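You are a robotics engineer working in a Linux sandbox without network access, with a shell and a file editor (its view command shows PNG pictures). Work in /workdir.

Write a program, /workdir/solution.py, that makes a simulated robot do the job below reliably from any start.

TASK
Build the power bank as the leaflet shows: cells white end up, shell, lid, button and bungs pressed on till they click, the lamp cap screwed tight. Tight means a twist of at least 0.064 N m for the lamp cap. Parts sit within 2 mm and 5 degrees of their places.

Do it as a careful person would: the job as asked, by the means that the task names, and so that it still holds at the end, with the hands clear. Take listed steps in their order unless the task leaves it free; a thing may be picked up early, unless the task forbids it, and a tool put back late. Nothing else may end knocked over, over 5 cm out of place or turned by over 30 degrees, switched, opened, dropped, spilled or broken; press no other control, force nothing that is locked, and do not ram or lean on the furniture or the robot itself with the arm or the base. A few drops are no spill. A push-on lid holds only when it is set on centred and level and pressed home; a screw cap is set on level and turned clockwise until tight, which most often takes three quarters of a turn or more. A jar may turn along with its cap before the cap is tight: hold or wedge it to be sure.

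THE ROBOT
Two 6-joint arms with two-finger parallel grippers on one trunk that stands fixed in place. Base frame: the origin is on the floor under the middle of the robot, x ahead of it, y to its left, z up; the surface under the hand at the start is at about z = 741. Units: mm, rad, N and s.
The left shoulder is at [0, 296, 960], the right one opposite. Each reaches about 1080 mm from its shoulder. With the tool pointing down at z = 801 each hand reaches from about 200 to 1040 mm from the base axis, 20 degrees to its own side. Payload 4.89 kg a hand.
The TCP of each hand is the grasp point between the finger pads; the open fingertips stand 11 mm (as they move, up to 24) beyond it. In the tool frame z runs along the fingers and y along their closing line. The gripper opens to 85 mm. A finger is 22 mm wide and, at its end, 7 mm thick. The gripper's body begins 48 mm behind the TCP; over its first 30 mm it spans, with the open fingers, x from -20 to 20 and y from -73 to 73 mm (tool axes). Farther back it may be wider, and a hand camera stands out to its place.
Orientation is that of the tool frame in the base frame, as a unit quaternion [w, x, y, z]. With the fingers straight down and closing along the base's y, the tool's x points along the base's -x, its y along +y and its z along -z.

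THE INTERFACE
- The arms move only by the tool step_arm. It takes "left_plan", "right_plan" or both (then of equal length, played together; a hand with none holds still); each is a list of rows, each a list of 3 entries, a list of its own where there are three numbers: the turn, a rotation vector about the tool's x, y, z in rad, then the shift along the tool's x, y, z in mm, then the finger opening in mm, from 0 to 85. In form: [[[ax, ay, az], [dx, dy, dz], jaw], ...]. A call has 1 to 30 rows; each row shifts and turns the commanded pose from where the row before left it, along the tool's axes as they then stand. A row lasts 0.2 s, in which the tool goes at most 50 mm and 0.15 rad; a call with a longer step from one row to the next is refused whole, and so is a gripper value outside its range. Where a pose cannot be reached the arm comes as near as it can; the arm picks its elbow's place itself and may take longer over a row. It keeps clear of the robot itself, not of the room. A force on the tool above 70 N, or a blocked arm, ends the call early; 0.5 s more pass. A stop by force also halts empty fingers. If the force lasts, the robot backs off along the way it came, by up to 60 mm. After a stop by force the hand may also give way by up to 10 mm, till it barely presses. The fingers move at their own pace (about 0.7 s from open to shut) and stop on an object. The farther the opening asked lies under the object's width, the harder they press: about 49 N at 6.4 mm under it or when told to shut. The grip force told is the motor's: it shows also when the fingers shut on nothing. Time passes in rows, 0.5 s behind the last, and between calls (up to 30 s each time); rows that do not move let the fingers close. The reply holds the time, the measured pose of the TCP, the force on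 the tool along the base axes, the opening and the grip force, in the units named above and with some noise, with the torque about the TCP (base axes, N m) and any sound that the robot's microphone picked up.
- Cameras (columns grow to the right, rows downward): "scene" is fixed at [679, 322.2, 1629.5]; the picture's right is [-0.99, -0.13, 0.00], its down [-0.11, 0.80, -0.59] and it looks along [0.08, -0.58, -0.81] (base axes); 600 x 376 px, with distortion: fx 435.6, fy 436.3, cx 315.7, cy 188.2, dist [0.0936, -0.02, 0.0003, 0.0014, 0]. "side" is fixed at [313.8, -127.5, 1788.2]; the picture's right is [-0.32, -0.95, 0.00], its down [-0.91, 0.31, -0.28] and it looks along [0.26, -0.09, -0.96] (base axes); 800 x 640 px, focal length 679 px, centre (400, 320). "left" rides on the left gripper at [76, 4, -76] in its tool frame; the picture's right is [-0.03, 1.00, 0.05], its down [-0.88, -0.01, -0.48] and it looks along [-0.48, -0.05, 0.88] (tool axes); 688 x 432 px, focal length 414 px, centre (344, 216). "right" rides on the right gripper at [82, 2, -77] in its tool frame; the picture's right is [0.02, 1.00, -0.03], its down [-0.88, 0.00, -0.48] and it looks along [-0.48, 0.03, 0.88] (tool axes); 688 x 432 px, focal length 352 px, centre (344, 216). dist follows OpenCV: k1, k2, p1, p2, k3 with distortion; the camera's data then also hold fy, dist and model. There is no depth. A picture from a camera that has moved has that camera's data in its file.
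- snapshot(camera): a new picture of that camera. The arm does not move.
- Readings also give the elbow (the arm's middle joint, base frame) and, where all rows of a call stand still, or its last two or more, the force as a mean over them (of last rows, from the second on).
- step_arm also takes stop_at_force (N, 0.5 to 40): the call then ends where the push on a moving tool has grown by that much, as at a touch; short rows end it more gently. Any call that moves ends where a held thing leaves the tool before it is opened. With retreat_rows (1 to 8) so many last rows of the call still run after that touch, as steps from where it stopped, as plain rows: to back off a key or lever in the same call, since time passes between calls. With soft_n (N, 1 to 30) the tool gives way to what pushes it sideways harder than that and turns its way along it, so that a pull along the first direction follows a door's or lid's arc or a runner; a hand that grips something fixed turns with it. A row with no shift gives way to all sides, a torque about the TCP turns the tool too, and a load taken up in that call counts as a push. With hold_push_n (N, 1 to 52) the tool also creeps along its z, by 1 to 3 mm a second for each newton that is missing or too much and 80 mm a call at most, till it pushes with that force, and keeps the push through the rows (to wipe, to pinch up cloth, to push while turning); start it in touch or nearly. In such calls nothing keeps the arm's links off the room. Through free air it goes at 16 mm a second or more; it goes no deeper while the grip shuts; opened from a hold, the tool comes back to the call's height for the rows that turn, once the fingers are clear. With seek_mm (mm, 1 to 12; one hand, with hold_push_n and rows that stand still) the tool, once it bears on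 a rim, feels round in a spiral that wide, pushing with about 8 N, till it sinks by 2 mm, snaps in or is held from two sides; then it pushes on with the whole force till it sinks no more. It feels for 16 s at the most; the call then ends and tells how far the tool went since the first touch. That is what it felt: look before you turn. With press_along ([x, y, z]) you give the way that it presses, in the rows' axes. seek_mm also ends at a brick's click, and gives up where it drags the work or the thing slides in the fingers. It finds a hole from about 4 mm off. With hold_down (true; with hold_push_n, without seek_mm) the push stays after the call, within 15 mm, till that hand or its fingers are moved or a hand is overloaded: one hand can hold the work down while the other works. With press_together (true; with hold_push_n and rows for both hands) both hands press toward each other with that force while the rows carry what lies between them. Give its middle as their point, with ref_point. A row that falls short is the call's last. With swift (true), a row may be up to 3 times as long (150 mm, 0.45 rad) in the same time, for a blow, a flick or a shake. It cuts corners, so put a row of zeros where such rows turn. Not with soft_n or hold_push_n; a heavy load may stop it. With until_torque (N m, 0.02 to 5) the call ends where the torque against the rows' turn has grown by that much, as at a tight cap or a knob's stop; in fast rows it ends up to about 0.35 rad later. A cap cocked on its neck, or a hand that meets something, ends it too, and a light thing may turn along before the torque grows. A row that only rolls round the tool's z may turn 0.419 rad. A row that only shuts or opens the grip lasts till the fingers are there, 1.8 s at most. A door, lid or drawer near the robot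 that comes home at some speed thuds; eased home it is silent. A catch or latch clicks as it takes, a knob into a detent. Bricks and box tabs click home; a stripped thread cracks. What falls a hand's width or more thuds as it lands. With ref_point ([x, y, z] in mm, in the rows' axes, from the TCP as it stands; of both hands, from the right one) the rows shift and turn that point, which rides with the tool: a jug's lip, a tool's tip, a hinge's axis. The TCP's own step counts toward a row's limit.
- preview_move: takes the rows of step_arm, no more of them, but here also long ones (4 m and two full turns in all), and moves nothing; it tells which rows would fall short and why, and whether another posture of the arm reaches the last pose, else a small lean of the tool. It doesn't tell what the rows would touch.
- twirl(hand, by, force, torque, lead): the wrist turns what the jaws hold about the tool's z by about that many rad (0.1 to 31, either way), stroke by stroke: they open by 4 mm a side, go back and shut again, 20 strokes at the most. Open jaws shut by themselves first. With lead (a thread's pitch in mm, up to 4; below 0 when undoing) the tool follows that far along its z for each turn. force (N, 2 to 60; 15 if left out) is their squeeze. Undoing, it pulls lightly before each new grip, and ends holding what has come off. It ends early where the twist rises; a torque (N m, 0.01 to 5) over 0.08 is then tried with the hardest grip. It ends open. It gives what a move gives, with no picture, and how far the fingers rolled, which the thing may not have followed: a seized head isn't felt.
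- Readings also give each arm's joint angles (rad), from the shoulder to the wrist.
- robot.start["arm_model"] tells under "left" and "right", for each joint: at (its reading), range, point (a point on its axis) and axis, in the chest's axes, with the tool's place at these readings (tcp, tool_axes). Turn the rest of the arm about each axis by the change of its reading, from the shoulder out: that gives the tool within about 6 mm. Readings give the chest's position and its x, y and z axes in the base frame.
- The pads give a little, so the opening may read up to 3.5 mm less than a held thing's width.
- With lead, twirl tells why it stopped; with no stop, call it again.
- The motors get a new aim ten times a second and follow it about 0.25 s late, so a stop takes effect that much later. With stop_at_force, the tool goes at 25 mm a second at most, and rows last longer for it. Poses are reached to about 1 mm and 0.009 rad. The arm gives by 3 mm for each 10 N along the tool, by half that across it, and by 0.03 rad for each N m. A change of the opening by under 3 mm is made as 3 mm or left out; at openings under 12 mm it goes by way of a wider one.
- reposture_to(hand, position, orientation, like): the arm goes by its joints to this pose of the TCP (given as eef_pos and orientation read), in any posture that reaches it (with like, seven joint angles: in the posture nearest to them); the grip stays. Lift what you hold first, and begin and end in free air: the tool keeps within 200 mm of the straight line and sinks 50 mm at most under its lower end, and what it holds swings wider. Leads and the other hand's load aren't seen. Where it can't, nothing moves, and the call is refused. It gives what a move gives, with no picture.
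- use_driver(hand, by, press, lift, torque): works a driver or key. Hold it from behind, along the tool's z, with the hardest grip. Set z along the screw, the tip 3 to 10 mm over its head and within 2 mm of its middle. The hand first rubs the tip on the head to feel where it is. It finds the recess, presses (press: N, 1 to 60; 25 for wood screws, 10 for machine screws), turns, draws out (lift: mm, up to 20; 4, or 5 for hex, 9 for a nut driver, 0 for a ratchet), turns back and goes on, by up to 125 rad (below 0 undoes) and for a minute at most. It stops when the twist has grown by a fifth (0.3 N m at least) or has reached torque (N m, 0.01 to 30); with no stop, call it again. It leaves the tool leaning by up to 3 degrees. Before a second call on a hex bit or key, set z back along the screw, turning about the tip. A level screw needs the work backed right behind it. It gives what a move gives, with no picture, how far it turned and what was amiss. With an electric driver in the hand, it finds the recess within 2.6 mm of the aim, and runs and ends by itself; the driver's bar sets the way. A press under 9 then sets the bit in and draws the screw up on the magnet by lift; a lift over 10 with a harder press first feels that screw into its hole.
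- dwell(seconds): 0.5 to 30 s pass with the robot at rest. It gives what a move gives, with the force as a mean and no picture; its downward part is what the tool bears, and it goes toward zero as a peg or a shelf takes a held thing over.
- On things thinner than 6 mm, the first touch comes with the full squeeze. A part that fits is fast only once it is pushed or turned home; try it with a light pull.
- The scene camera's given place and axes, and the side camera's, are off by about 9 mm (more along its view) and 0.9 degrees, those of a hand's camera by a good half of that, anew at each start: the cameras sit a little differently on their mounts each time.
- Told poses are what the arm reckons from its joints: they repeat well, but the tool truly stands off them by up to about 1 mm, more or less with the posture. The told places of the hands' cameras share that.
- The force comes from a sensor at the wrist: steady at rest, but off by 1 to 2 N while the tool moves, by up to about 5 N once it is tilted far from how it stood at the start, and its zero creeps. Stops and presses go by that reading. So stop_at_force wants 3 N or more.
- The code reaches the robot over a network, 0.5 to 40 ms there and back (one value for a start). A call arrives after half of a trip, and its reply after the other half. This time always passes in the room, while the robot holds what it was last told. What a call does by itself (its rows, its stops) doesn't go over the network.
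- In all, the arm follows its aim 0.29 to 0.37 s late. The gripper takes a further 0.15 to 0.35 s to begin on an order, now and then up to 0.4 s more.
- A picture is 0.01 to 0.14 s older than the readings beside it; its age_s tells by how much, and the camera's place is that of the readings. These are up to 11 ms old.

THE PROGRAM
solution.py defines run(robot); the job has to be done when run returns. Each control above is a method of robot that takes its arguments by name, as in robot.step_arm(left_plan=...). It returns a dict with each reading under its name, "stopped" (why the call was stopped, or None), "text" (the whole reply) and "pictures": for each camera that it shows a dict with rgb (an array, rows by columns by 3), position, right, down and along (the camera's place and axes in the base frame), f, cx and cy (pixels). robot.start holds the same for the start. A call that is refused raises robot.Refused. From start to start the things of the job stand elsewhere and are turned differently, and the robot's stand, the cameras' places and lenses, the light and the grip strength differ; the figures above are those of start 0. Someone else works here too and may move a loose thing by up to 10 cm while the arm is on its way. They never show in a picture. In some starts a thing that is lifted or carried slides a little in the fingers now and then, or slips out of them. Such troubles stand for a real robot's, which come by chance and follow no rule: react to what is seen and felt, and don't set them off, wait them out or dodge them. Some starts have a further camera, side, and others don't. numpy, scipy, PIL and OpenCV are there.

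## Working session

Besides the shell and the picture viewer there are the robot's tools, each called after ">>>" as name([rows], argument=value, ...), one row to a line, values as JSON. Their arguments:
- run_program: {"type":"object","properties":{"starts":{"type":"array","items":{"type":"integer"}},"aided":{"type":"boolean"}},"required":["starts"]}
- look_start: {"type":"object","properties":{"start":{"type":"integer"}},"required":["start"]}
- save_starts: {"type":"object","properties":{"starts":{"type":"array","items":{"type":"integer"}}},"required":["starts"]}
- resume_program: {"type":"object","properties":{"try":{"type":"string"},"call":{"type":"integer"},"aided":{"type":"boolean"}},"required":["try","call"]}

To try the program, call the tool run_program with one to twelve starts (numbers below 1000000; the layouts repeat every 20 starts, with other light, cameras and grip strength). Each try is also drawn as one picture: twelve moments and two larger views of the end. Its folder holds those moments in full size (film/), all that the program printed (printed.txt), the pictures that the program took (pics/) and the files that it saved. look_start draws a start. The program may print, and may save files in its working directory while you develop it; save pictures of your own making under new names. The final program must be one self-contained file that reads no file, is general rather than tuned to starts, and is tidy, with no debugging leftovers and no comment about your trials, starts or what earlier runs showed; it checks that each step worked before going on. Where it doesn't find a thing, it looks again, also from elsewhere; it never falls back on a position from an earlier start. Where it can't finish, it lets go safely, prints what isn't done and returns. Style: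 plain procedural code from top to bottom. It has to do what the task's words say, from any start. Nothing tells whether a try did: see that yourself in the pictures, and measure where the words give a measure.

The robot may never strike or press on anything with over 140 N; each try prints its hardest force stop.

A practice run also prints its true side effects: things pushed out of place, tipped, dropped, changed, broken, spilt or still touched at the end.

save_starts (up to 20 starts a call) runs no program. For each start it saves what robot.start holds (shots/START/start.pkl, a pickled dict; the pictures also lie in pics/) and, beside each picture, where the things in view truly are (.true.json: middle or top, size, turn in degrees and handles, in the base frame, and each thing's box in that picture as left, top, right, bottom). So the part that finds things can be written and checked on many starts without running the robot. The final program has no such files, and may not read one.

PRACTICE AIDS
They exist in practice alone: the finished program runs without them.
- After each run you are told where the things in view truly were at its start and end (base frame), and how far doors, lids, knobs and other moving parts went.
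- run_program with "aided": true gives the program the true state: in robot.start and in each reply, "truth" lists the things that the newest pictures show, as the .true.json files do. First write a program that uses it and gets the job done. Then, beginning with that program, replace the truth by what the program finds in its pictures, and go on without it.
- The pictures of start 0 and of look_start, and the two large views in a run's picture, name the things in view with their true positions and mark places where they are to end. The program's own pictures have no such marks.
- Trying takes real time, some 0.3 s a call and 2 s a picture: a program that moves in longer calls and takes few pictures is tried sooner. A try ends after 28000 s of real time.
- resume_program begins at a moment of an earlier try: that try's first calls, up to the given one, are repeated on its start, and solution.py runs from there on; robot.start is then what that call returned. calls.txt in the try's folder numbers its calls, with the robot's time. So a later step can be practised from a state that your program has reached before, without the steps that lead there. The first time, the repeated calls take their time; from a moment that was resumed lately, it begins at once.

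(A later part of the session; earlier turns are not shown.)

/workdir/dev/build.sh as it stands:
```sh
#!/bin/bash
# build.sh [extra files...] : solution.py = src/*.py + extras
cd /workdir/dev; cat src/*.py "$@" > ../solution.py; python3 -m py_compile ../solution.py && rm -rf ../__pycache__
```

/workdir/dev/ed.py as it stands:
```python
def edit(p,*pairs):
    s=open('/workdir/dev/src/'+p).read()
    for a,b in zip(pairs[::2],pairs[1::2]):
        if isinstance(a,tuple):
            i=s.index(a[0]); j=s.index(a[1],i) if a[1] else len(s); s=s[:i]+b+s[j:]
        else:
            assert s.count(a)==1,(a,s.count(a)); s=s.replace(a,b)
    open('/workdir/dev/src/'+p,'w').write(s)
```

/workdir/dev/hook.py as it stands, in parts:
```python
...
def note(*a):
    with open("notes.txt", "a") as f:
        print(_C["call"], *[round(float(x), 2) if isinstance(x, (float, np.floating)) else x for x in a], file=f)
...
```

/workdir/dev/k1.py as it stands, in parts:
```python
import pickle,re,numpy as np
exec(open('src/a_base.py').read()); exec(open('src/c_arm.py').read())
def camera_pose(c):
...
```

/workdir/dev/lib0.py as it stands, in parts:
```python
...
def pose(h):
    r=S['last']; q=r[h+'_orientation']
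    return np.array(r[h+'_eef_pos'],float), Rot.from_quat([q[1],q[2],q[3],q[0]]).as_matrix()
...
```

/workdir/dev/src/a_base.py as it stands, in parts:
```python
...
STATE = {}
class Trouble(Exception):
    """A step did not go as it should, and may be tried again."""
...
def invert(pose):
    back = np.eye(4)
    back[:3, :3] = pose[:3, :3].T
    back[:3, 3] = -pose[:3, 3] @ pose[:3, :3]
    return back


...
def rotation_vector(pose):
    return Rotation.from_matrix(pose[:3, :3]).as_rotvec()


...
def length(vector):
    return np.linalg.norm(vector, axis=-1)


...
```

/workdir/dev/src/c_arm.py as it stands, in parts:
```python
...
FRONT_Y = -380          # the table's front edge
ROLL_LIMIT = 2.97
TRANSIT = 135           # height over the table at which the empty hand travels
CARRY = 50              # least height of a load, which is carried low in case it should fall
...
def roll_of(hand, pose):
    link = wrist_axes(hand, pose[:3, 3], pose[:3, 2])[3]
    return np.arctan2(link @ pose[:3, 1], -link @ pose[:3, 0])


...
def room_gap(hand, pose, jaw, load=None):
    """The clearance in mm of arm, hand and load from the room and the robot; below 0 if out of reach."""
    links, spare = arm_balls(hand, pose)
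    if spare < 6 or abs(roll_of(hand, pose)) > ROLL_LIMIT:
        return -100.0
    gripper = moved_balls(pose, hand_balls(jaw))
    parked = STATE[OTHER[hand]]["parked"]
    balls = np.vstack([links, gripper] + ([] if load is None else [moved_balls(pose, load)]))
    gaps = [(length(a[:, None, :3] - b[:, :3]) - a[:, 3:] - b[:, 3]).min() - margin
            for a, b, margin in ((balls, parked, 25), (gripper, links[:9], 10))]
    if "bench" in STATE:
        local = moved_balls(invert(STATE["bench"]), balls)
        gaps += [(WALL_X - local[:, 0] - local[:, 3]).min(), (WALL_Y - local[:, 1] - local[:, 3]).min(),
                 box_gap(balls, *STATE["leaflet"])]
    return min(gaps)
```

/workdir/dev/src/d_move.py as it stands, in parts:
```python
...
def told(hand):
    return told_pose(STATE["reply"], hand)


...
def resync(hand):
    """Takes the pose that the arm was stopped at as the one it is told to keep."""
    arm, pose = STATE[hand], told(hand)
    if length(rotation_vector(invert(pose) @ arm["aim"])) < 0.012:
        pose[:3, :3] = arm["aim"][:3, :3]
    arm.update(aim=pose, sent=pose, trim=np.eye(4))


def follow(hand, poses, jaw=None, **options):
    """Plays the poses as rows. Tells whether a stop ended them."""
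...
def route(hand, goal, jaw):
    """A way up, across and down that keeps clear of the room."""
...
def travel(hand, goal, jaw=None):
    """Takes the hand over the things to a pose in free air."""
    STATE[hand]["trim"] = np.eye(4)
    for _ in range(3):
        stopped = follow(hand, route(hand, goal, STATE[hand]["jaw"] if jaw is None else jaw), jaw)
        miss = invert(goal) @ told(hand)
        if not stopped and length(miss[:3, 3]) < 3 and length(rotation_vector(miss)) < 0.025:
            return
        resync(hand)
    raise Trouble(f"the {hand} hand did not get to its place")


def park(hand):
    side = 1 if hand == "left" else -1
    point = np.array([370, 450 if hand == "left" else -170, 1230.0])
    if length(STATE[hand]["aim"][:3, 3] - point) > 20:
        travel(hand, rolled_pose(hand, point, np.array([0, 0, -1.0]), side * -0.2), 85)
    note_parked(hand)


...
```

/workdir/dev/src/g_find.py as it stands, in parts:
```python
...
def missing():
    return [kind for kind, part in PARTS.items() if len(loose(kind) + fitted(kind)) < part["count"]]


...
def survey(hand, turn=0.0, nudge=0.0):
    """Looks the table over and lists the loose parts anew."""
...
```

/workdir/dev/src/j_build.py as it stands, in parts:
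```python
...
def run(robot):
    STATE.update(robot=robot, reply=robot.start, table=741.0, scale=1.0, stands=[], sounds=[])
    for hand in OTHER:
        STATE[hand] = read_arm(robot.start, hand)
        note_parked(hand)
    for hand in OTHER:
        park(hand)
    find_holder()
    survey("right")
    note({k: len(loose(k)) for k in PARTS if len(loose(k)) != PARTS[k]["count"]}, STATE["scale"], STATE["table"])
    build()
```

```bash
cd /workdir/runs; grep -n "stopped in\|leant" 027_start77/log.txt | cut -c1-900 | sed 's/M \[[^]]*\]//' | awk 'NR==1||NR>4' | head -14; grep -h -o "row [0-9]*: [a-z' ]*" */log.txt | sed 's/row [0-9]*: //' | sort | uniq -c; grep -l "out of reach" 02[3-6]*/log.txt
```

```text
50:69 step_ r  116.4 [540.8, -91.7, 826.8] F [1.7, 1.2, -2.6]  o 38.8 17.2 right hand out of reach, approached as far as the arm can: row 21 (row 21: the arm would meet the robot's body; short by 15.0 mm and 0.052 rad) | the right forearm leant on something, up to 67 N | hardest press of base, trunk or arm so far: 47 N | stops so far: 1 | stopped in row 21 (right hand): the arm was blocked (forearm on something outside); the commanded pose is now the measured one
70:92 step_ r  154.3 [509.6, -172.5, 860.4] F [1.2, 1.6, -3.0]  o 38.8 61.8 right hand out of reach, approached as far as the arm can: row 7 (row 7: the arm would meet the robot's body; short by 8.0 mm and 0.087 rad) | the right forearm leant on something, up to 38 N | hardest press of base, trunk or arm so far: 47 N | stops so far: 4 | stopped in row 7 (right hand): the arm was blocked (forearm on something outside); the commanded pose is now the measured one
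87:112 step_ r  189.4 [473.0, -258.3, 866.3] F [1.7, 1.4, -2.8]  o 16.1 61.9 right hand out of reach, approached as far as the arm can: row 25 (row 25: the arm would meet the robot's body; short by 6.0 mm and 0.052 rad) | the right forearm leant on something, up to 73 N | hardest press of base, trunk or arm so far: 70 N | stops so far: 5 | stopped in row 25 (right hand): the arm was blocked (forearm on something outside); the commanded pose is now the measured one
88:113 step_ r  191.6 [468.9, -259.5, 877.8] F [1.8, 1.1, -2.2]  o 16.1 61.6 right hand out of reach, approached as far as the arm can: row 3 (row 3: the arm would meet the robot's body; short by 5.0 mm and 0.07 rad) | the right forearm leant on something, up to 54 N | hardest press of base, trunk or arm so far: 70 N | stops so far: 6 | stopped in row 4 (right hand): the arm was blocked (forearm on something outside); the commanded pose is now the measured one
117:147 step_ r {'stop_at_force': 6} 249.2 [827.7, -21.6, 773.3] F [1.8, 0.6, -0.8]  o 24.8 0.0 hardest press of base, trunk or arm so far: 70 N | stops so far: 6 | stopped in row 8 (right hand): the force on the tool changed by as much as was asked; the commanded pose now lies on the row's line, as far along as the tool got
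138:171 step_ r  288.9 [468.2, -72.0, 1029.4] F [45.7, 12.4, 10.5]  o 77.3 0.0 heard: thud, thud | hardest press of base, trunk or arm so far: 70 N | stops so far: 7, the hardest at 305 N | stopped in row 6 (right hand): the force on the tool passed its limit at 305 N (the readings are from after the stop); the commanded pose is now the measured one
139:172 step_ r  289.9 [480.3, -62.3, 1026.6] F [8.4, -3.4, 23.0]  o 71.8 2.3 hardest press of base, trunk or arm so far: 70 N | stops so far: 8, the hardest at 305 N | stopped in row 1 (right hand): the force on the tool passed its limit at 290 N (the readings are from after the stop); the commanded pose is now the measured one
140:173 step_ r  292.1 [516.3, -41.3, 1005.7] F [141.5, 63.5, 14.0]  o 76.3 0.0 hardest press of base, trunk or arm so far: 70 N | stops so far: 9, the hardest at 305 N | stopped in row 1 (right hand): the force on the tool passed its limit at 256 N (the readings are from after the stop); the commanded pose is now the measured one
141:174 step_ r  294.9 [662.1, -102.5, 1069.4] F [382.8, 37.4, 178.6]  o 66.1 0.0 hardest press of base, trunk or arm so far: 70 N | stops so far: 10, the hardest at 764 N | stopped in row 1 (right hand): the force on the tool passed its limit at 764 N (the readings are from after the stop); the commanded pose is now the measured one
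142:175 step_ r  297.0 [789.3, -112.6, 905.7] F [1.3, -2.0, -6.2]  o 63.3 0.1 hardest press of base, trunk or arm so far: 70 N | stops so far: 11, the hardest at 764 N | stopped in row 1 (right hand): the force on the tool passed its limit at 254 N (the readings are from after the stop); the commanded pose is now the measured one
143:176 step_ r  298.2 [875.7, -82.3, 842.4] F [0.9, 1.7, -6.1]  o 60.5 0.5 the right forearm leant on something, up to 241 N | hardest press of base, trunk or arm so far: 183 N | stops so far: 12, the hardest at 764 N | stopped in row 1 (right hand): the force on the tool passed its limit at 225 N (the readings are from after the stop); the commanded pose is now the measured one
144:177 step_ r  298.9 [861.3, -82.1, 870.2] F [50.8, -1.6, -19.8]  o 71.0 0.1 right hand out of reach, approached as far as the arm can: row 1 (row 1: joint 5 at its end (1 is at the shoulder); short by 9.0 mm and 0.017 rad) | the right forearm leant on something, up to 27 N | heard: thud | hardest press of base, trunk or arm so far: 183 N | stops so far: 13, the hardest at 764 N | stopped in row 1 (right hand): the force on the tool passed its limit at 117 N (the readings are from after the stop); the commanded pose is now the measured one
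145:178 step_ r  300.7 [886.7, -74.8, 850.2] F [22.8, -0.2, 3.9]  o 84.7 0.0 right hand out of reach, approached as far as the arm can: row 1 (row 1: joint 5 at its end (1 is at the shoulder); short by 35.0 mm and 0.0 rad) | the right forearm leant on something, up to 197 N | hardest press of base, trunk or arm so far: 187 N | stops so far: 14, the hardest at 764 N | stopped in row 2 (right hand): the arm was blocked (forearm on something outside); the commanded pose is now the measured one
146:179 step_ r  301.6 [886.5, -80.0, 850.9] F [23.9, 10.5, -11.1]  o 84.7 0.1 right hand out of reach, approached as far as the arm can: row 1 (row 1: joint 5 at its end (1 is at the shoulder); short by 45.0 mm and 0.0 rad) | the right forearm leant on something, up to 28 N | hardest press of base, trunk or arm so far: 187 N | stops so far: 14, the hardest at 764 N
     23 joint 
     56 the arm would meet the robot's body
```

View /workdir/runs/027_start77/film.png

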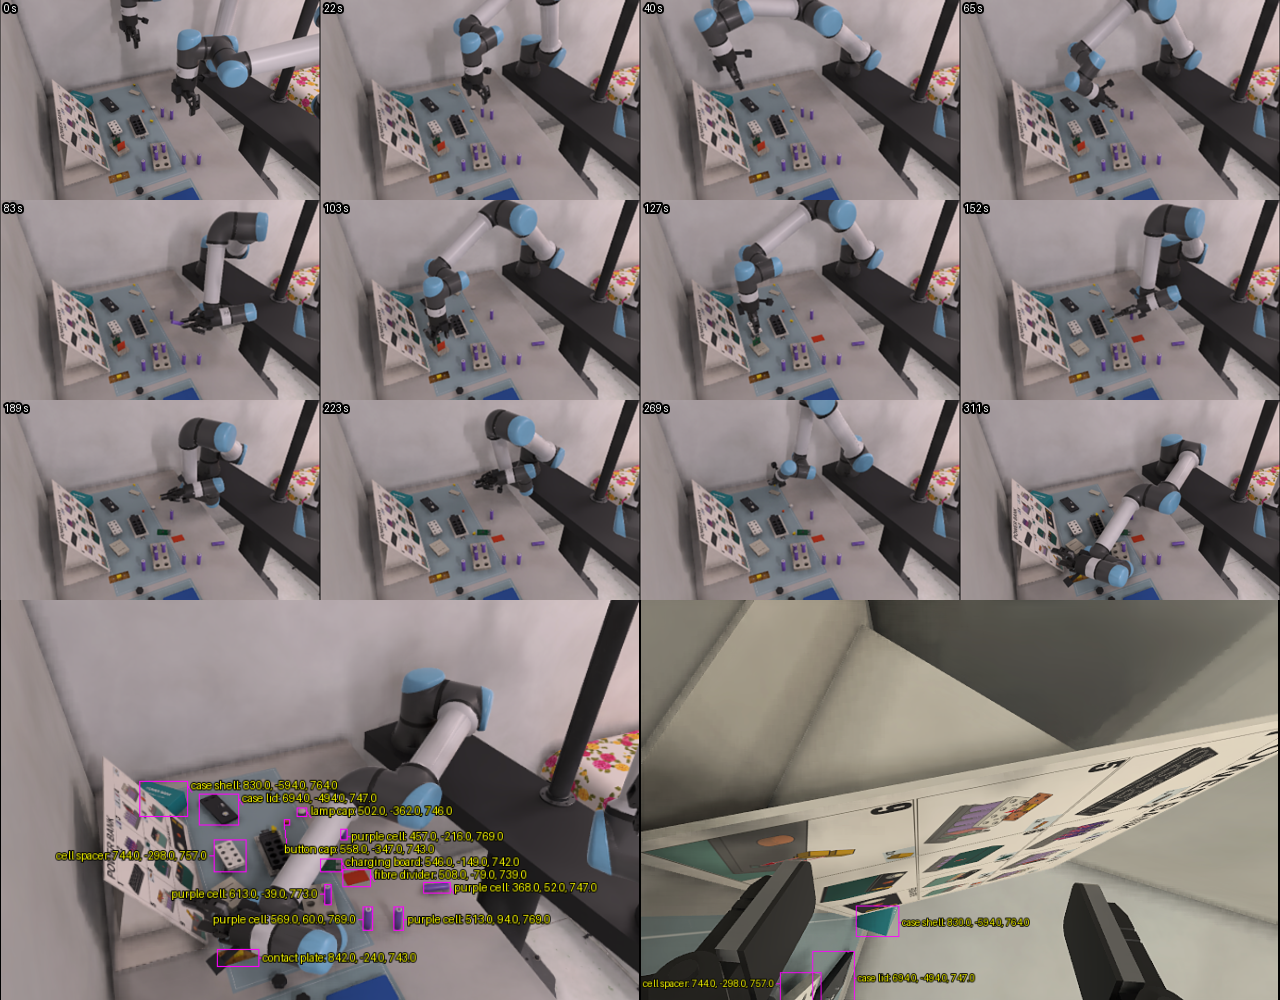

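```bash
cd /workdir/dev; cat > e1.py <<'E'
from ed import edit
edit('c_arm.py',
"    if spare < 6 or abs(roll_of(hand, pose)) > ROLL_LIMIT:\n", "    if spare < 6 or abs(roll_of(hand, pose)) > ROLL_LIMIT or pose[2, 2] > -0.39:\n",
"""            for a, b, margin in ((balls, parked, 25), (gripper, links[:9], 10))]
""", """            for a, b, margin in ((balls, parked, 25), (gripper, links[:9], 10))]
    gaps += [(links[:, 2] - links[:, 3]).min() - STATE["table"] - 80, (balls[6:, 0] - balls[6:, 3]).min() - TRUNK_X]
""",
"ROLL_LIMIT = 2.97\n", "TRUNK_X = 150           # the front of the robot's trunk in the base frame\nROLL_LIMIT = 2.97\n")
edit('d_move.py',
("    for _ in range(3):\n        stopped = follow(hand, route", "def park"),
'''    for _ in range(2):
        if follow(hand, route(hand, goal, STATE[hand]["jaw"] if jaw is None else jaw), jaw):
            STATE["knocks"] += 1
            raise (Trouble if STATE["knocks"] < 2 else Stuck)(f"the {hand} arm met something on its way")
        miss = invert(goal) @ told(hand)
        if length(miss[:3, 3]) < 3 and length(rotation_vector(miss)) < 0.025:
            return
        resync(hand)
    raise Trouble(f"the {hand} hand did not get to its place")


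''')
edit('j_build.py', "stands=[], sounds=[])", "stands=[], sounds=[], knocks=0)",
"""    survey("right")
    note(""", """    survey("right")
    if missing():
        note("missing", missing())
        survey("right", 0.5, 40)
    note(""")
E
python3 e1.py; cat p3.py; cat p4.py; grep -h "slipped" ../runs/02[3-6]*/notes.txt | cut -c1-200; for d in ../runs/02[3-6]*; do echo $d $(grep -c " grip " $d/notes.txt) $(grep -c slipped $d/printed.txt); done
```

```text
exec(open('off.py').read())
S=pickle.load(open('things.pkl','rb'))
def prep(s):
    use(S[s]); STATE['things']=list(STATE['things'])
    for h in OTHER:
        STATE[h]['aim']=rolled_pose(h,np.array([370,450 if h=='left' else -170,1230.]),np.array([0,0,-1.]),0); note_parked(h)
def ways(t):
    others=[o for o in STATE['things'] if o is not t]; out={}
    for hold in PARTS[t['kind']]['holds']:
        for h in OTHER:
            key=(h[0],hold['width'],round(hold['high']-hold['low']))
            if key not in out and access(h,t['kind'],t['pose'],hold,others)[1] is not None: out[key]=1
    return list(out)
if __name__=='__main__':
  for s in range(20,40):
    prep(s); T=[t for t in TRUTH[s-20] if t['name']=='case shell'][0]
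    STATE['things']=[t for t in STATE['things'] if t['kind'] in ('holder','lid','cap','button','bung')]+[{'kind':'shell','pose':STATE['things'][0]['pose'],'fitted':True}]
    t={'kind':'shell','pose':resting('shell',ON_SIDE if T.get('tilt') else STANDING,T['centre'],np.radians(T['yaw'])),'fitted':False}
    t0=time.time(); print(s-20,'%.2f'%STATE['scale'],apply(invert(STATE['bench']),T['centre'])[:2].round(),' '.join('%s%d/%d'%w for w in ways(t)),'%.1fs'%(time.time()-t0))
__name__='x'; exec(open('p3.py').read())
rng=np.random.default_rng(1); n=0; bad=[]
while n<150:
    s=rng.integers(20,40); prep(s); STATE['scale']=rng.uniform(.92,1.085)
    STATE['things']=[t for t in STATE['things'] if t['kind'] in ('holder','lid','cap','button','bung')]+[{'kind':'shell','pose':STATE['things'][0]['pose'],'fitted':True}]
    xy=[rng.uniform(190,340),rng.uniform(75,250),0]; up=rng.random()<.2
    t={'kind':'shell','pose':resting('shell',STANDING if up else ON_SIDE,apply(STATE['bench'],xy),rng.uniform(0,6.3)),'fitted':False}
    b=np.column_stack([hull_of('shell',t['pose']),np.full(8,10)])
    if box_gap(b,*STATE['leaflet'])<0 or things_gap(b,STATE['things'])<0 or apply(invert(STATE['bench']),b[:,:3])[:,0].max()>415 or length((t['pose'][:3,3]-STATE['right']['base'])[:2])>1030: continue
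    n+=1; w=ways(t)
    if not w: P=invert(STATE['bench'])@t['pose']; bad.append(1); print(s,'%.2f'%STATE['scale'],np.round(xy[:2]),'up' if up else '',round(np.degrees(yaw_of(P))%180),round(length((middle_of('shell',t['pose'])-STATE['right']['base'])[:2])),end=' | ')
print(len(bad),n)
363 TROUBLE the shell slipped out of the fingers stopped in row 5 (right hand): the held thing left the tool; the commanded pose is now the measured one None
458 TROUBLE the button slipped out of the fingers stopped in row 16 (right hand): the held thing left the tool; the commanded pose is now the measured one thud, thud
383 TROUBLE the plate slipped out of the fingers stopped in row 5 (right hand): the held thing left the tool; the commanded pose is now the measured one None
78 TROUBLE the cell slipped out of the fingers stopped in row 5 (right hand): the held thing left the tool; the commanded pose is now the measured one None
126 TROUBLE the cell slipped out of the fingers stopped in row 10 (right hand): the held thing left the tool; the commanded pose is now the measured one None
../runs/023_start21 4 0
../runs/024_start42 9 0
../runs/024_start44 9 0
../runs/024_start54 9 0
../runs/024_start57 9 0
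../runs/025_start42 6 0
../runs/025_start44 16 2
../runs/025_start54 13 1
../runs/025_start57 12 0
../runs/026_start60 8 2
../runs/026_start62 12 0
../runs/026_start65 10 0
../runs/026_start71 14 0
../runs/026_start74 20 0
../runs/026_start77 17 0
```

```bash
cd /workdir/dev; python3 p3.py; python3 p4.py | tail -c 400; ./build.sh hook.py; nproc
```

```text
0 0.93 [196.  99.] r2/22 r2/13 r80/22 0.4s
1 1.08 [129. 105.] r2/22 r2/13 0.6s
2 0.98 [309. 160.] r2/13 0.5s
3 0.96 [294.  76.] r2/22 r2/13 r80/22 0.4s
4 1.02 [280. 127.] r55/20 r2/22 r2/13 0.4s
5 0.93 [231. 129.] r80/22 l80/22 0.4s
6 0.96 [207. 125.] r2/22 r2/13 r80/22 0.4s
7 0.92 [270.  46.] r55/20 r2/22 r2/13 0.3s
8 0.94 [311. 176.] r80/22 0.4s
9 1.00 [253. 145.] r55/20 r2/22 r2/13 0.4s
10 1.02 [289. 162.] r80/22 0.4s
11 1.05 [305. 234.] r2/22 r2/13 0.4s
12 0.95 [191. 119.] l2/22 r2/22 l2/13 r2/13 r80/22 l80/22 0.1s
13 1.08 [341. 226.] r2/22 r2/13 0.5s
14 0.99 [264. 170.] r2/22 r2/13 r80/22 0.3s
15 1.03 [292. 151.] r55/20 0.5s
16 0.99 [332. 174.] r80/22 0.4s
17 0.93 [300. 247.] r80/22 0.4s
18 1.03 [338. 126.] r2/13 r80/22 0.4s
19 1.05 [336. 207.] r2/22 r2/13 0.4s
22 1.05 [309. 208.]  52 938 | 32 0.99 [334. 242.]  141 961 | 21 0.94 [285. 183.] up 31 844 | 38 1.07 [190. 103.]  63 738 | 25 1.04 [238. 196.]  37 972 | 32 0.95 [336. 235.] up 70 954 | 25 0.92 [293. 226.]  32 1003 | 7 150
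2
```

>>> run_program(starts=[83,86,87,88,89,90,92,93,95,96,98,99], aided=true)

```text
start 83: the program ran to its end; ended at 1172 s after 753 calls; force stops 0; side effects: none; picture: runs/028_start83/film.png
truly, at the start (base frame, mm): purple cell middle [615.0, 6.0, 768.0], turned -133.0 degrees; purple cell middle [713.0, 159.0, 772.0], turned -131.0 degrees; purple cell middle [688.0, 109.0, 772.0], turned -10.0 degrees; purple cell middle [726.0, 123.0, 772.0], turned 142.0 degrees; purple cell middle [702.0, 73.0, 772.0], turned 138.0 degrees; purple cell middle [739.0, 87.0, 772.0], turned -111.0 degrees; purple cell middle [715.0, 37.0, 772.0], turned 68.0 degrees; purple cell middle [858.0, -101.0, 768.0], turned -61.0 degrees; fibre divider middle [858.0, 32.0, 770.0], turned -101.0 degrees; charging board middle [850.0, -9.0, 776.0], turned -101.0 degrees; cell spacer middle [912.0, -158.0, 755.0], turned 103.0 degrees; contact plate middle [875.0, 169.0, 742.0], turned 16.0 degrees; case shell middle [842.0, -465.0, 763.0], turned 84.0 degrees; case lid middle [609.0, -198.0, 745.0], turned -70.0 degrees; lamp cap middle [760.0, -399.0, 744.0], turned 153.0 degrees; button cap middle [864.0, -201.0, 742.0], turned -84.0 degrees
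truly, at the end (base frame, mm): purple cell middle [771.0, -122.0, 779.0], turned -162.0 degrees; purple cell middle [747.0, -146.0, 779.0], turned -115.0 degrees; purple cell middle [772.0, -145.0, 779.0], turned -98.0 degrees; purple cell middle [748.0, -194.0, 779.0], turned 157.0 degrees; purple cell middle [748.0, -170.0, 779.0], turned 169.0 degrees; purple cell middle [773.0, -193.0, 779.0], turned 178.0 degrees; purple cell middle [772.0, -170.0, 779.0], turned -6.0 degrees; purple cell middle [746.0, -122.0, 779.0], turned -58.0 degrees; fibre divider middle [761.0, -209.0, 778.0], turned -88.0 degrees; charging board middle [762.0, -226.0, 783.0], turned -88.0 degrees; cell spacer middle [760.0, -157.0, 811.0], turned -89.0 degrees; contact plate middle [760.0, -157.0, 817.0], turned -89.0 degrees; case shell middle [760.0, -174.0, 787.0], turned -89.0 degrees; case lid middle [760.0, -174.0, 828.0], turned -89.0 degrees; lamp cap middle [759.0, -134.0, 838.0], turned 146.0 degrees; button cap middle [760.0, -179.0, 836.0], turned -135.0 degrees
the bung does not go in
not done: holding

start 86: the program ran to its end; ended at 1202 s after 640 calls; force stops 0; side effects: none; picture: runs/028_start86/film.png
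truly, at the start (base frame, mm): purple cell middle [751.0, -100.0, 776.0], turned -141.0 degrees; purple cell middle [653.0, -47.0, 780.0], turned -66.0 degrees; purple cell middle [605.0, -75.0, 780.0], turned -50.0 degrees; purple cell middle [644.0, -85.0, 780.0], turned 102.0 degrees; purple cell middle [595.0, -112.0, 780.0], turned -2.0 degrees; purple cell middle [635.0, -122.0, 780.0], turned 59.0 degrees; purple cell middle [586.0, -150.0, 780.0], turned 61.0 degrees; purple cell middle [823.0, -224.0, 776.0], turned -80.0 degrees; fibre divider middle [804.0, -123.0, 779.0], turned -113.0 degrees; charging board middle [787.0, -162.0, 784.0], turned -113.0 degrees; cell spacer middle [770.0, 10.0, 753.0], turned 86.0 degrees; contact plate middle [856.0, -317.0, 759.0], turned -120.0 degrees; case shell middle [800.0, -548.0, 771.0], turned 143.0 degrees; case lid middle [541.0, -302.0, 753.0], turned 6.0 degrees; lamp cap middle [578.0, -395.0, 752.0], turned -77.0 degrees; button cap middle [660.0, -422.0, 750.0], turned -112.0 degrees
truly, at the end (base frame, mm): purple cell middle [718.0, -267.0, 788.0], turned -152.0 degrees; purple cell middle [713.0, -291.0, 788.0], turned -32.0 degrees; purple cell middle [733.0, -320.0, 788.0], turned -120.0 degrees; purple cell middle [737.0, -296.0, 788.0], turned 31.0 degrees; purple cell middle [704.0, -338.0, 788.0], turned 31.0 degrees; purple cell middle [708.0, -314.0, 788.0], turned 112.0 degrees; purple cell middle [728.0, -343.0, 788.0], turned -6.0 degrees; purple cell middle [743.0, -272.0, 788.0], turned -90.0 degrees; fibre divider middle [712.0, -359.0, 786.0], turned -102.0 degrees; charging board middle [708.0, -376.0, 791.0], turned -102.0 degrees; cell spacer middle [723.0, -305.0, 819.0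], turned 78.0 degrees; contact plate middle [723.0, -305.0, 826.0], turned -102.0 degrees; case shell middle [720.0, -321.0, 795.0], turned -102.0 degrees; case lid middle [720.0, -321.0, 836.0], turned -102.0 degrees; lamp cap middle [728.0, -282.0, 847.0], turned -129.0 degrees; button cap middle [719.0, -326.0, 844.0], turned -130.0 degrees

start 87: the program ran to its end; ended at 1214 s after 647 calls; force stops 0; side effects: none; picture: runs/028_start87/film.png
truly, at the start (base frame, mm): purple cell middle [646.0, -33.0, 769.0], turned -105.0 degrees; purple cell middle [632.0, -104.0, 773.0], turned 138.0 degrees; purple cell middle [587.0, -132.0, 773.0], turned -158.0 degrees; purple cell middle [624.0, -141.0, 773.0], turned 52.0 degrees; purple cell middle [579.0, -168.0, 773.0], turned -146.0 degrees; purple cell middle [617.0, -177.0, 773.0], turned 5.0 degrees; purple cell middle [571.0, -205.0, 773.0], turned 114.0 degrees; purple cell middle [519.0, -297.0, 769.0], turned 156.0 degrees; fibre divider middle [708.0, -198.0, 772.0], turned -100.0 degrees; charging board middle [701.0, -238.0, 777.0], turned -100.0 degrees; cell spacer middle [436.0, -190.0, 747.0], turned -80.0 degrees; contact plate middle [714.0, -420.0, 754.0], turned -99.0 degrees; case shell middle [610.0, -655.0, 776.0], turned -97.0 degrees; case lid middle [381.0, -343.0, 747.0], turned -153.0 degrees; lamp cap middle [613.0, -526.0, 746.0], turned -144.0 degrees; button cap middle [696.0, -421.0, 744.0], turned -121.0 degrees
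truly, at the end (base frame, mm): purple cell middle [617.0, -332.0, 781.0], turned -127.0 degrees; purple cell middle [590.0, -352.0, 781.0], turned 161.0 degrees; purple cell middle [611.0, -379.0, 781.0], turned 135.0 degrees; purple cell middle [614.0, -356.0, 781.0], turned -15.0 degrees; purple cell middle [584.0, -398.0, 781.0], turned -123.0 degrees; purple cell middle [588.0, -375.0, 781.0], turned 57.0 degrees; purple cell middle [609.0, -401.0, 781.0], turned 50.0 degrees; purple cell middle [593.0, -330.0, 781.0], turned 149.0 degrees; fibre divider middle [594.0, -418.0, 779.0], turned 83.0 degrees; charging board middle [592.0, -431.0, 784.0], turned 83.0 degrees; cell spacer middle [601.0, -366.0, 811.0], turned 83.0 degrees; contact plate middle [601.0, -366.0, 817.0], turned -97.0 degrees; case shell middle [599.0, -381.0, 789.0], turned -97.0 degrees; case lid middle [599.0, -381.0, 828.0], turned -97.0 degrees; lamp cap middle [603.0, -343.0, 838.0], turned -174.0 degrees; button cap middle [598.0, -386.0, 836.0], turned -60.0 degrees
the spacer slipped out of the fingers

start 88: the program ran to its end; ended at 474 s after 284 calls; force stops 0; side effects: none; picture: runs/028_start88/film.png
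truly, at the start (base frame, mm): purple cell middle [492.0, 132.0, 769.0], turned -62.0 degrees; purple cell middle [727.0, 173.0, 773.0], turned -170.0 degrees; purple cell middle [687.0, 136.0, 773.0], turned 14.0 degrees; purple cell middle [727.0, 136.0, 773.0], turned -81.0 degrees; purple cell middle [687.0, 99.0, 773.0], turned -151.0 degrees; purple cell middle [726.0, 98.0, 773.0], turned 125.0 degrees; purple cell middle [668.0, -6.0, 769.0], turned -156.0 degrees; purple cell middle [671.0, -143.0, 769.0], turned -123.0 degrees; fibre divider middle [850.0, 47.0, 772.0], turned -113.0 degrees; charging board middle [834.0, 9.0, 777.0], turned -113.0 degrees; cell spacer middle [845.0, -138.0, 756.0], turned 95.0 degrees; contact plate middle [831.0, 161.0, 744.0], turned 166.0 degrees; case shell middle [938.0, -462.0, 765.0], turned 121.0 degrees; case lid middle [769.0, -329.0, 747.0], turned -171.0 degrees; lamp cap middle [655.0, -320.0, 746.0], turned 13.0 degrees; button cap middle [597.0, -186.0, 744.0], turned -101.0 degrees
truly, at the end (base frame, mm): purple cell middle [770.0, -102.0, 781.0], turned -100.0 degrees; purple cell middle [770.0, -149.0, 781.0], turned 116.0 degrees; purple cell middle [770.0, -126.0, 781.0], turned -61.0 degrees; purple cell middle [746.0, -173.0, 781.0], turned -50.0 degrees; purple cell middle [746.0, -149.0, 781.0], turned -105.0 degrees; purple cell middle [696.0, 62.0, 762.0], turned 42.0 degrees; purple cell middle [746.0, -126.0, 781.0], turned -110.0 degrees; purple cell middle [746.0, -103.0, 781.0], turned -122.0 degrees; fibre divider middle [850.0, 47.0, 772.0], turned -113.0 degrees; charging board middle [834.0, 9.0, 777.0], turned -113.0 degrees; cell spacer middle [845.0, -138.0, 756.0], turned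 95.0 degrees; contact plate middle [831.0, 161.0, 744.0], turned 166.0 degrees; case shell middle [938.0, -462.0, 765.0], turned 121.0 degrees; case lid middle [769.0, -329.0, 747.0], turned -171.0 degrees; lamp cap middle [655.0, -320.0, 746.0], turned 13.0 degrees; button cap middle [597.0, -186.0, 744.0], turned -101.0 degrees
the cell slipped out of the fingers
no hand gets at the cell
no hand gets at the cell
no hand gets at the cell
no hand gets at the cell
no hand gets at the cell
no hand gets at the cell
not done: the cell could not be fitted

start 89: the program ran to its end; ended at 1013 s after 569 calls; force stops 0; side effects: none; picture: runs/028_start89/film.png
truly, at the start (base frame, mm): purple cell middle [526.0, 116.0, 779.0], turned -6.0 degrees; purple cell middle [672.0, -9.0, 779.0], turned -26.0 degrees; purple cell middle [521.0, 3.0, 783.0], turned 7.0 degrees; purple cell middle [559.0, 19.0, 783.0], turned 172.0 degrees; purple cell middle [537.0, -34.0, 783.0], turned 117.0 degrees; purple cell middle [575.0, -17.0, 783.0], turned -79.0 degrees; purple cell middle [496.0, -246.0, 779.0], turned 127.0 degrees; purple cell middle [561.0, -148.0, 779.0], turned -15.0 degrees; fibre divider middle [774.0, -43.0, 781.0], turned -71.0 degrees; charging board middle [789.0, -84.0, 787.0], turned -71.0 degrees; cell spacer middle [760.0, -345.0, 765.0], turned 92.0 degrees; contact plate middle [752.0, 60.0, 752.0], turned -115.0 degrees; case shell middle [757.0, -501.0, 786.0], turned -101.0 degrees; case lid middle [558.0, -409.0, 755.0], turned -40.0 degrees; lamp cap middle [845.0, -569.0, 754.0], turned 161.0 degrees; button cap middle [561.0, -255.0, 751.0], turned 115.0 degrees
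truly, at the end (base frame, mm): purple cell middle [648.0, -209.0, 791.0], turned -100.0 degrees; purple cell middle [622.0, -208.0, 791.0], turned 15.0 degrees; purple cell middle [621.0, -232.0, 791.0], turned 18.0 degrees; purple cell middle [619.0, -257.0, 791.0], turned -177.0 degrees; purple cell middle [646.0, -234.0, 791.0], turned 38.0 degrees; purple cell middle [645.0, -259.0, 791.0], turned -157.0 degrees; purple cell middle [650.0, -185.0, 791.0], turned 122.0 degrees; purple cell middle [624.0, -183.0, 791.0], turned -18.0 degrees; fibre divider middle [630.0, -276.0, 789.0], turned 86.0 degrees; charging board middle [628.0, -295.0, 795.0], turned 86.0 degrees; cell spacer middle [634.0, -221.0, 823.0], turned -95.0 degrees; contact plate middle [634.0, -221.0, 830.0], turned -95.0 degrees; case shell middle [633.0, -238.0, 798.0], turned 86.0 degrees; case lid middle [633.0, -238.0, 841.0], turned -94.0 degrees; lamp cap middle [636.0, -196.0, 855.0], turned -79.0 degrees; button cap middle [632.0, -243.0, 849.0], turned 128.0 degrees

start 90: the program ran to its end; ended at 1171 s after 613 calls; force stops 0; side effects: none; picture: runs/028_start90/film.png
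truly, at the start (base frame, mm): purple cell middle [549.0, -40.0, 772.0], turned 24.0 degrees; purple cell middle [742.0, 62.0, 777.0], turned 165.0 degrees; purple cell middle [684.0, 49.0, 777.0], turned -58.0 degrees; purple cell middle [721.0, 27.0, 777.0], turned -160.0 degrees; purple cell middle [663.0, 14.0, 777.0], turned 18.0 degrees; purple cell middle [700.0, -8.0, 777.0], turned 76.0 degrees; purple cell middle [642.0, -21.0, 777.0], turned 175.0 degrees; purple cell middle [844.0, -361.0, 772.0], turned 64.0 degrees; fibre divider middle [794.0, -50.0, 775.0], turned -98.0 degrees; charging board middle [788.0, -94.0, 781.0], turned -98.0 degrees; cell spacer middle [851.0, -212.0, 758.0], turned 86.0 degrees; contact plate middle [905.0, 94.0, 744.0], turned 163.0 degrees; case shell middle [856.0, -528.0, 767.0], turned 105.0 degrees; case lid middle [724.0, -408.0, 748.0], turned 0.0 degrees; lamp cap middle [713.0, -599.0, 747.0], turned -56.0 degrees; button cap middle [713.0, -532.0, 744.0], turned -135.0 degrees
truly, at the end (base frame, mm): purple cell middle [733.0, -197.0, 785.0], turned -56.0 degrees; purple cell middle [735.0, -171.0, 785.0], turned 132.0 degrees; purple cell middle [709.0, -169.0, 785.0], turned -78.0 degrees; purple cell middle [731.0, -222.0, 785.0], turned 121.0 degrees; purple cell middle [707.0, -195.0, 785.0], turned 74.0 degrees; purple cell middle [729.0, -247.0, 785.0], turned -4.0 degrees; purple cell middle [703.0, -245.0, 785.0], turned -145.0 degrees; purple cell middle [705.0, -220.0, 785.0], turned 134.0 degrees; fibre divider middle [714.0, -266.0, 783.0], turned -95.0 degrees; charging board middle [713.0, -285.0, 789.0], turned -95.0 degrees; cell spacer middle [719.0, -208.0, 818.0], turned 85.0 degrees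; contact plate middle [719.0, -208.0, 825.0], turned 85.0 degrees; case shell middle [718.0, -226.0, 792.0], turned 85.0 degrees; case lid middle [718.0, -226.0, 836.0], turned -95.0 degrees; lamp cap middle [722.0, -184.0, 847.0], turned 55.0 degrees; button cap middle [717.0, -232.0, 845.0], turned -34.0 degrees

start 92: the program ran to its end; ended at 1098 s after 643 calls; force stops 0; side effects: none; picture: runs/028_start92/film.png
truly, at the start (base frame, mm): purple cell middle [535.0, 304.0, 768.0], turned -86.0 degrees; purple cell middle [667.0, 212.0, 772.0], turned -154.0 degrees; purple cell middle [615.0, 195.0, 772.0], turned 65.0 degrees; purple cell middle [651.0, 178.0, 772.0], turned -90.0 degrees; purple cell middle [599.0, 160.0, 772.0], turned -54.0 degrees; purple cell middle [635.0, 143.0, 772.0], turned -135.0 degrees; purple cell middle [633.0, -82.0, 768.0], turned -30.0 degrees; purple cell middle [788.0, 77.0, 768.0], turned 114.0 degrees; fibre divider middle [765.0, 165.0, 770.0], turned -66.0 degrees; charging board middle [782.0, 127.0, 775.0], turned -66.0 degrees; cell spacer middle [831.0, -25.0, 755.0], turned -77.0 degrees; contact plate middle [612.0, 13.0, 742.0], turned -12.0 degrees; case shell middle [863.0, -176.0, 763.0], turned 90.0 degrees; case lid middle [482.0, -150.0, 745.0], turned 66.0 degrees; lamp cap middle [759.0, -109.0, 744.0], turned -175.0 degrees; button cap middle [752.0, -226.0, 742.0], turned 70.0 degrees
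truly, at the end (base frame, mm): purple cell middle [686.0, 36.0, 779.0], turned -109.0 degrees; purple cell middle [715.0, 18.0, 779.0], turned 138.0 degrees; purple cell middle [720.0, -5.0, 779.0], turned -14.0 degrees; purple cell middle [695.0, -10.0, 779.0], turned -36.0 degrees; purple cell middle [700.0, -34.0, 779.0], turned 1.0 degrees; purple cell middle [691.0, 13.0, 779.0], turned -79.0 degrees; purple cell middle [710.0, 42.0, 779.0], turned -34.0 degrees; purple cell middle [725.0, -29.0, 779.0], turned 66.0 degrees; fibre divider middle [715.0, -47.0, 778.0], turned -79.0 degrees; charging board middle [719.0, -63.0, 783.0], turned -79.0 degrees; cell spacer middle [705.0, 4.0, 810.0], turned -79.0 degrees; contact plate middle [706.0, 4.0, 817.0], turned 101.0 degrees; case shell middle [709.0, -13.0, 788.0], turned -79.0 degrees; case lid middle [709.0, -12.0, 829.0], turned -79.0 degrees; lamp cap middle [701.0, 27.0, 842.0], turned -109.0 degrees; button cap middle [710.0, -17.0, 837.0], turned 89.0 degrees
the shell is not where it was seen

start 93: the program ran to its end; ended at 1437 s after 792 calls; force stops 0; side effects: none; picture: runs/028_start93/film.png
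truly, at the start (base frame, mm): purple cell middle [563.0, 159.0, 784.0], turned -113.0 degrees; purple cell middle [694.0, 278.0, 788.0], turned 154.0 degrees; purple cell middle [666.0, 222.0, 788.0], turned -88.0 degrees; purple cell middle [709.0, 237.0, 788.0], turned 28.0 degrees; purple cell middle [681.0, 181.0, 788.0], turned 132.0 degrees; purple cell middle [724.0, 197.0, 788.0], turned -99.0 degrees; purple cell middle [696.0, 141.0, 788.0], turned -103.0 degrees; purple cell middle [858.0, 111.0, 784.0], turned 76.0 degrees; fibre divider middle [800.0, 222.0, 787.0], turned -71.0 degrees; charging board middle [816.0, 178.0, 793.0], turned -71.0 degrees; cell spacer middle [872.0, 368.0, 758.0], turned -177.0 degrees; contact plate middle [909.0, -5.0, 765.0], turned -53.0 degrees; case shell middle [1078.0, -283.0, 779.0], turned -144.0 degrees; case lid middle [901.0, -337.0, 758.0], turned -101.0 degrees; lamp cap middle [930.0, -155.0, 757.0], turned 45.0 degrees; button cap middle [740.0, -88.0, 754.0], turned -153.0 degrees
truly, at the end (base frame, mm): purple cell middle [752.0, 50.0, 797.0], turned -129.0 degrees; purple cell middle [792.0, 4.0, 797.0], turned 78.0 degrees; purple cell middle [779.0, 57.0, 797.0], turned -134.0 degrees; purple cell middle [798.0, -22.0, 797.0], turned -33.0 degrees; purple cell middle [758.0, 25.0, 797.0], turned 176.0 degrees; purple cell middle [771.0, -28.0, 797.0], turned -55.0 degrees; purple cell middle [786.0, 31.0, 797.0], turned -164.0 degrees; purple cell middle [765.0, -1.0, 797.0], turned 135.0 degrees; fibre divider middle [789.0, -45.0, 795.0], turned -77.0 degrees; charging board middle [794.0, -65.0, 801.0], turned -77.0 degrees; cell spacer middle [775.0, 14.0, 832.0], turned -77.0 degrees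; contact plate middle [774.0, 15.0, 840.0], turned 103.0 degrees; case shell middle [780.0, -4.0, 805.0], turned 103.0 degrees; case lid middle [780.0, -4.0, 851.0], turned -77.0 degrees; lamp cap middle [770.0, 40.0, 866.0], turned -136.0 degrees; button cap middle [781.0, -9.0, 860.0], turned -152.0 degrees
the right camera saw the holder too seldom
the right camera saw the holder too seldom
the left camera's pictures of the divider do not agree
the left camera's pictures of the divider do not agree
the left camera's pictures of the divider do not agree
no hand gets at the bung
no hand gets at the bung
no hand gets at the bung
no hand gets at the bung
no hand gets at the bung
no hand gets at the bung
no hand gets at the bung
not done: the bung could not be fitted

start 95: the program ran to its end; ended at 1248 s after 657 calls; force stops 0; side effects: none; picture: runs/028_start95/film.png
truly, at the start (base frame, mm): purple cell middle [541.0, 180.0, 777.0], turned 104.0 degrees; purple cell middle [656.0, 197.0, 777.0], turned -166.0 degrees; purple cell middle [614.0, 102.0, 781.0], turned 154.0 degrees; purple cell middle [657.0, 101.0, 781.0], turned -54.0 degrees; purple cell middle [613.0, 61.0, 781.0], turned 93.0 degrees; purple cell middle [656.0, 60.0, 781.0], turned 63.0 degrees; purple cell middle [619.0, -90.0, 777.0], turned -7.0 degrees; purple cell middle [869.0, -66.0, 777.0], turned 164.0 degrees; fibre divider middle [838.0, 178.0, 780.0], turned -75.0 degrees; charging board middle [849.0, 135.0, 785.0], turned -75.0 degrees; cell spacer middle [752.0, 275.0, 752.0], turned 37.0 degrees; contact plate middle [904.0, -16.0, 759.0], turned -57.0 degrees; case shell middle [967.0, -274.0, 785.0], turned -35.0 degrees; case lid middle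 [797.0, -184.0, 753.0], turned 57.0 degrees; lamp cap middle [824.0, -287.0, 752.0], turned 67.0 degrees; button cap middle [939.0, -119.0, 749.0], turned -163.0 degrees
truly, at the end (base frame, mm): purple cell middle [740.0, 7.0, 789.0], turned 145.0 degrees; purple cell middle [777.0, -38.0, 789.0], turned 132.0 degrees; purple cell middle [772.0, -13.0, 789.0], turned 90.0 degrees; purple cell middle [766.0, 12.0, 789.0], turned -117.0 degrees; purple cell middle [751.0, -43.0, 789.0], turned 151.0 degrees; purple cell middle [746.0, -18.0, 789.0], turned 119.0 degrees; purple cell middle [761.0, 37.0, 789.0], turned -10.0 degrees; purple cell middle [735.0, 32.0, 789.0], turned 177.0 degrees; fibre divider middle [768.0, -60.0, 788.0], turned -78.0 degrees; charging board middle [772.0, -78.0, 794.0], turned -78.0 degrees; cell spacer middle [756.0, -3.0, 823.0], turned 102.0 degrees; contact plate middle [755.0, -3.0, 830.0], turned 102.0 degrees; case shell middle [760.0, -20.0, 797.0], turned -78.0 degrees; case lid middle [760.0, -20.0, 841.0], turned -78.0 degrees; lamp cap middle [751.0, 22.0, 854.0], turned 48.0 degrees; button cap middle [761.0, -25.0, 850.0], turned -152.0 degrees
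the fingers did not get the spacer
the spacer is not where it was seen

start 96: the program ran to its end; ended at 351 s after 195 calls; force stops 0; side effects: none; picture: runs/028_start96/film.png
truly, at the start (base frame, mm): purple cell middle [585.0, 81.0, 768.0], turned 88.0 degrees; purple cell middle [669.0, 216.0, 772.0], turned -74.0 degrees; purple cell middle [634.0, 170.0, 772.0], turned -2.0 degrees; purple cell middle [675.0, 177.0, 772.0], turned 59.0 degrees; purple cell middle [640.0, 131.0, 772.0], turned 46.0 degrees; purple cell middle [682.0, 138.0, 772.0], turned -15.0 degrees; purple cell middle [647.0, 92.0, 772.0], turned 138.0 degrees; purple cell middle [913.0, -144.0, 768.0], turned -81.0 degrees; fibre divider middle [857.0, 87.0, 771.0], turned -74.0 degrees; charging board middle [868.0, 46.0, 776.0], turned -74.0 degrees; cell spacer middle [848.0, -54.0, 755.0], turned 106.0 degrees; contact plate middle [836.0, 179.0, 741.0], turned -101.0 degrees; case shell middle [989.0, -366.0, 763.0], turned 158.0 degrees; case lid middle [828.0, -261.0, 745.0], turned -78.0 degrees; lamp cap middle [650.0, -180.0, 744.0], turned 119.0 degrees; button cap middle [923.0, -278.0, 741.0], turned 89.0 degrees
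truly, at the end (base frame, mm): purple cell middle [745.0, -12.0, 780.0], turned 81.0 degrees; purple cell middle [749.0, -37.0, 780.0], turned -36.0 degrees; purple cell middle [634.0, 170.0, 772.0], turned -2.0 degrees; purple cell middle [682.0, 172.0, 773.0], turned 54.0 degrees; purple cell middle [641.0, 131.0, 772.0], turned 46.0 degrees; purple cell middle [682.0, 138.0, 772.0], turned -15.0 degrees; purple cell middle [647.0, 92.0, 772.0], turned 138.0 degrees; purple cell middle [771.0, -9.0, 780.0], turned -87.0 degrees; fibre divider middle [857.0, 87.0, 771.0], turned -74.0 degrees; charging board middle [868.0, 46.0, 776.0], turned -74.0 degrees; cell spacer middle [848.0, -54.0, 755.0], turned 106.0 degrees; contact plate middle [836.0, 179.0, 741.0], turned -101.0 degrees; case shell middle [989.0, -366.0, 763.0], turned 158.0 degrees; case lid middle [828.0, -261.0, 745.0], turned -78.0 degrees; lamp cap middle [650.0, -180.0, 744.0], turned 119.0 degrees; button cap middle [923.0, -278.0, 741.0], turned 89.0 degrees
the cell slipped out of the fingers
the fingers met something at the cell
the fingers met something at the cell
the fingers met something at the cell
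the fingers met something at the cell
the fingers met something at the cell
the fingers met something at the cell
not done: the cell could not be fitted

start 98: the program ran to its end; ended at 885 s after 549 calls; force stops 0; side effects: none; picture: runs/028_start98/film.png
truly, at the start (base frame, mm): purple cell middle [530.0, -33.0, 781.0], turned 159.0 degrees; purple cell middle [770.0, 16.0, 785.0], turned 106.0 degrees; purple cell middle [723.0, -20.0, 785.0], turned 151.0 degrees; purple cell middle [765.0, -24.0, 785.0], turned -73.0 degrees; purple cell middle [718.0, -60.0, 785.0], turned 73.0 degrees; purple cell middle [761.0, -65.0, 785.0], turned -126.0 degrees; purple cell middle [714.0, -101.0, 785.0], turned -93.0 degrees; purple cell middle [653.0, -107.0, 781.0], turned -78.0 degrees; fibre divider middle [840.0, -95.0, 784.0], turned -99.0 degrees; charging board middle [833.0, -140.0, 789.0], turned -99.0 degrees; cell spacer middle [825.0, -295.0, 767.0], turned 85.0 degrees; contact plate middle [854.0, -20.0, 753.0], turned -34.0 degrees; case shell middle [790.0, -625.0, 776.0], turned 70.0 degrees; case lid middle [797.0, -454.0, 757.0], turned -103.0 degrees; lamp cap middle [901.0, -527.0, 756.0], turned -81.0 degrees; button cap middle [468.0, -359.0, 753.0], turned -71.0 degrees
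truly, at the end (base frame, mm): purple cell middle [753.0, -217.0, 793.0], turned 119.0 degrees; purple cell middle [721.0, -236.0, 793.0], turned 140.0 degrees; purple cell middle [743.0, -267.0, 793.0], turned 81.0 degrees; purple cell middle [747.0, -242.0, 793.0], turned -143.0 degrees; purple cell middle [712.0, -287.0, 793.0], turned 123.0 degrees; purple cell middle [716.0, -262.0, 793.0], turned -77.0 degrees; purple cell middle [739.0, -291.0, 793.0], turned -163.0 degrees; purple cell middle [727.0, -212.0, 793.0], turned -89.0 degrees; fibre divider middle [721.0, -309.0, 792.0], turned -101.0 degrees; charging board middle [719.0, -323.0, 797.0], turned -101.0 degrees; cell spacer middle [732.0, -252.0, 827.0], turned 79.0 degrees; contact plate middle [732.0, -252.0, 834.0], turned 79.0 degrees; case shell middle [729.0, -269.0, 801.0], turned 79.0 degrees; case lid middle [729.0, -269.0, 845.0], turned -100.0 degrees; lamp cap middle [901.0, -527.0, 756.0], turned -81.0 degrees; button cap middle [728.0, -274.0, 853.0], turned -57.0 degrees
no hand gets at the cap
no hand gets at the cap
no hand gets at the cap
no hand gets at the cap
no hand gets at the cap
no hand gets at the cap
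no hand gets at the cap
not done: the cap could not be fitted

start 99: the program ran to its end; ended at 873 s after 495 calls; force stops 0; side effects: none; picture: runs/028_start99/film.png
truly, at the start (base frame, mm): purple cell middle [725.0, 8.0, 774.0], turned -38.0 degrees; purple cell middle [613.0, -54.0, 779.0], turned -51.0 degrees; purple cell middle [579.0, -103.0, 779.0], turned 52.0 degrees; purple cell middle [622.0, -95.0, 779.0], turned -143.0 degrees; purple cell middle [587.0, -144.0, 779.0], turned 141.0 degrees; purple cell middle [630.0, -136.0, 779.0], turned -133.0 degrees; purple cell middle [533.0, -336.0, 774.0], turned 170.0 degrees; purple cell middle [651.0, -495.0, 774.0], turned 72.0 degrees; fibre divider middle [776.0, -142.0, 777.0], turned -62.0 degrees; charging board middle [798.0, -182.0, 783.0], turned -62.0 degrees; cell spacer middle [933.0, -113.0, 749.0], turned -47.0 degrees; contact plate middle [815.0, -399.0, 755.0], turned 76.0 degrees; case shell middle [815.0, -704.0, 769.0], turned 46.0 degrees; case lid middle [460.0, -411.0, 749.0], turned -138.0 degrees; lamp cap middle [626.0, -288.0, 748.0], turned 83.0 degrees; button cap middle [687.0, -533.0, 746.0], turned -58.0 degrees
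truly, at the end (base frame, mm): purple cell middle [682.0, -297.0, 787.0], turned -7.0 degrees; purple cell middle [709.0, -303.0, 787.0], turned -139.0 degrees; purple cell middle [676.0, -322.0, 787.0], turned 69.0 degrees; purple cell middle [671.0, -348.0, 787.0], turned -126.0 degrees; purple cell middle [703.0, -329.0, 787.0], turned 66.0 degrees; purple cell middle [697.0, -355.0, 787.0], turned 155.0 degrees; purple cell middle [715.0, -278.0, 787.0], turned 157.0 degrees; purple cell middle [688.0, -272.0, 787.0], turned 89.0 degrees; fibre divider middle [680.0, -368.0, 785.0], turned 77.0 degrees; charging board middle [675.0, -385.0, 791.0], turned 77.0 degrees; cell spacer middle [692.0, -313.0, 821.0], turned 77.0 degrees; contact plate middle [692.0, -313.0, 828.0], turned 77.0 degrees; case shell middle [465.0, -228.0, 769.0], turned -90.0 degrees; case lid middle [460.0, -411.0, 749.0], turned -138.0 degrees; lamp cap middle [626.0, -288.0, 748.0], turned 83.0 degrees; button cap middle [687.0, -533.0, 746.0], turned -58.0 degrees
no free way for the left hand
no free way for the left hand
no free way for the left hand
no free way for the left hand
no free way for the left hand
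no free way for the left hand
not done: the shell could not be fitted
```

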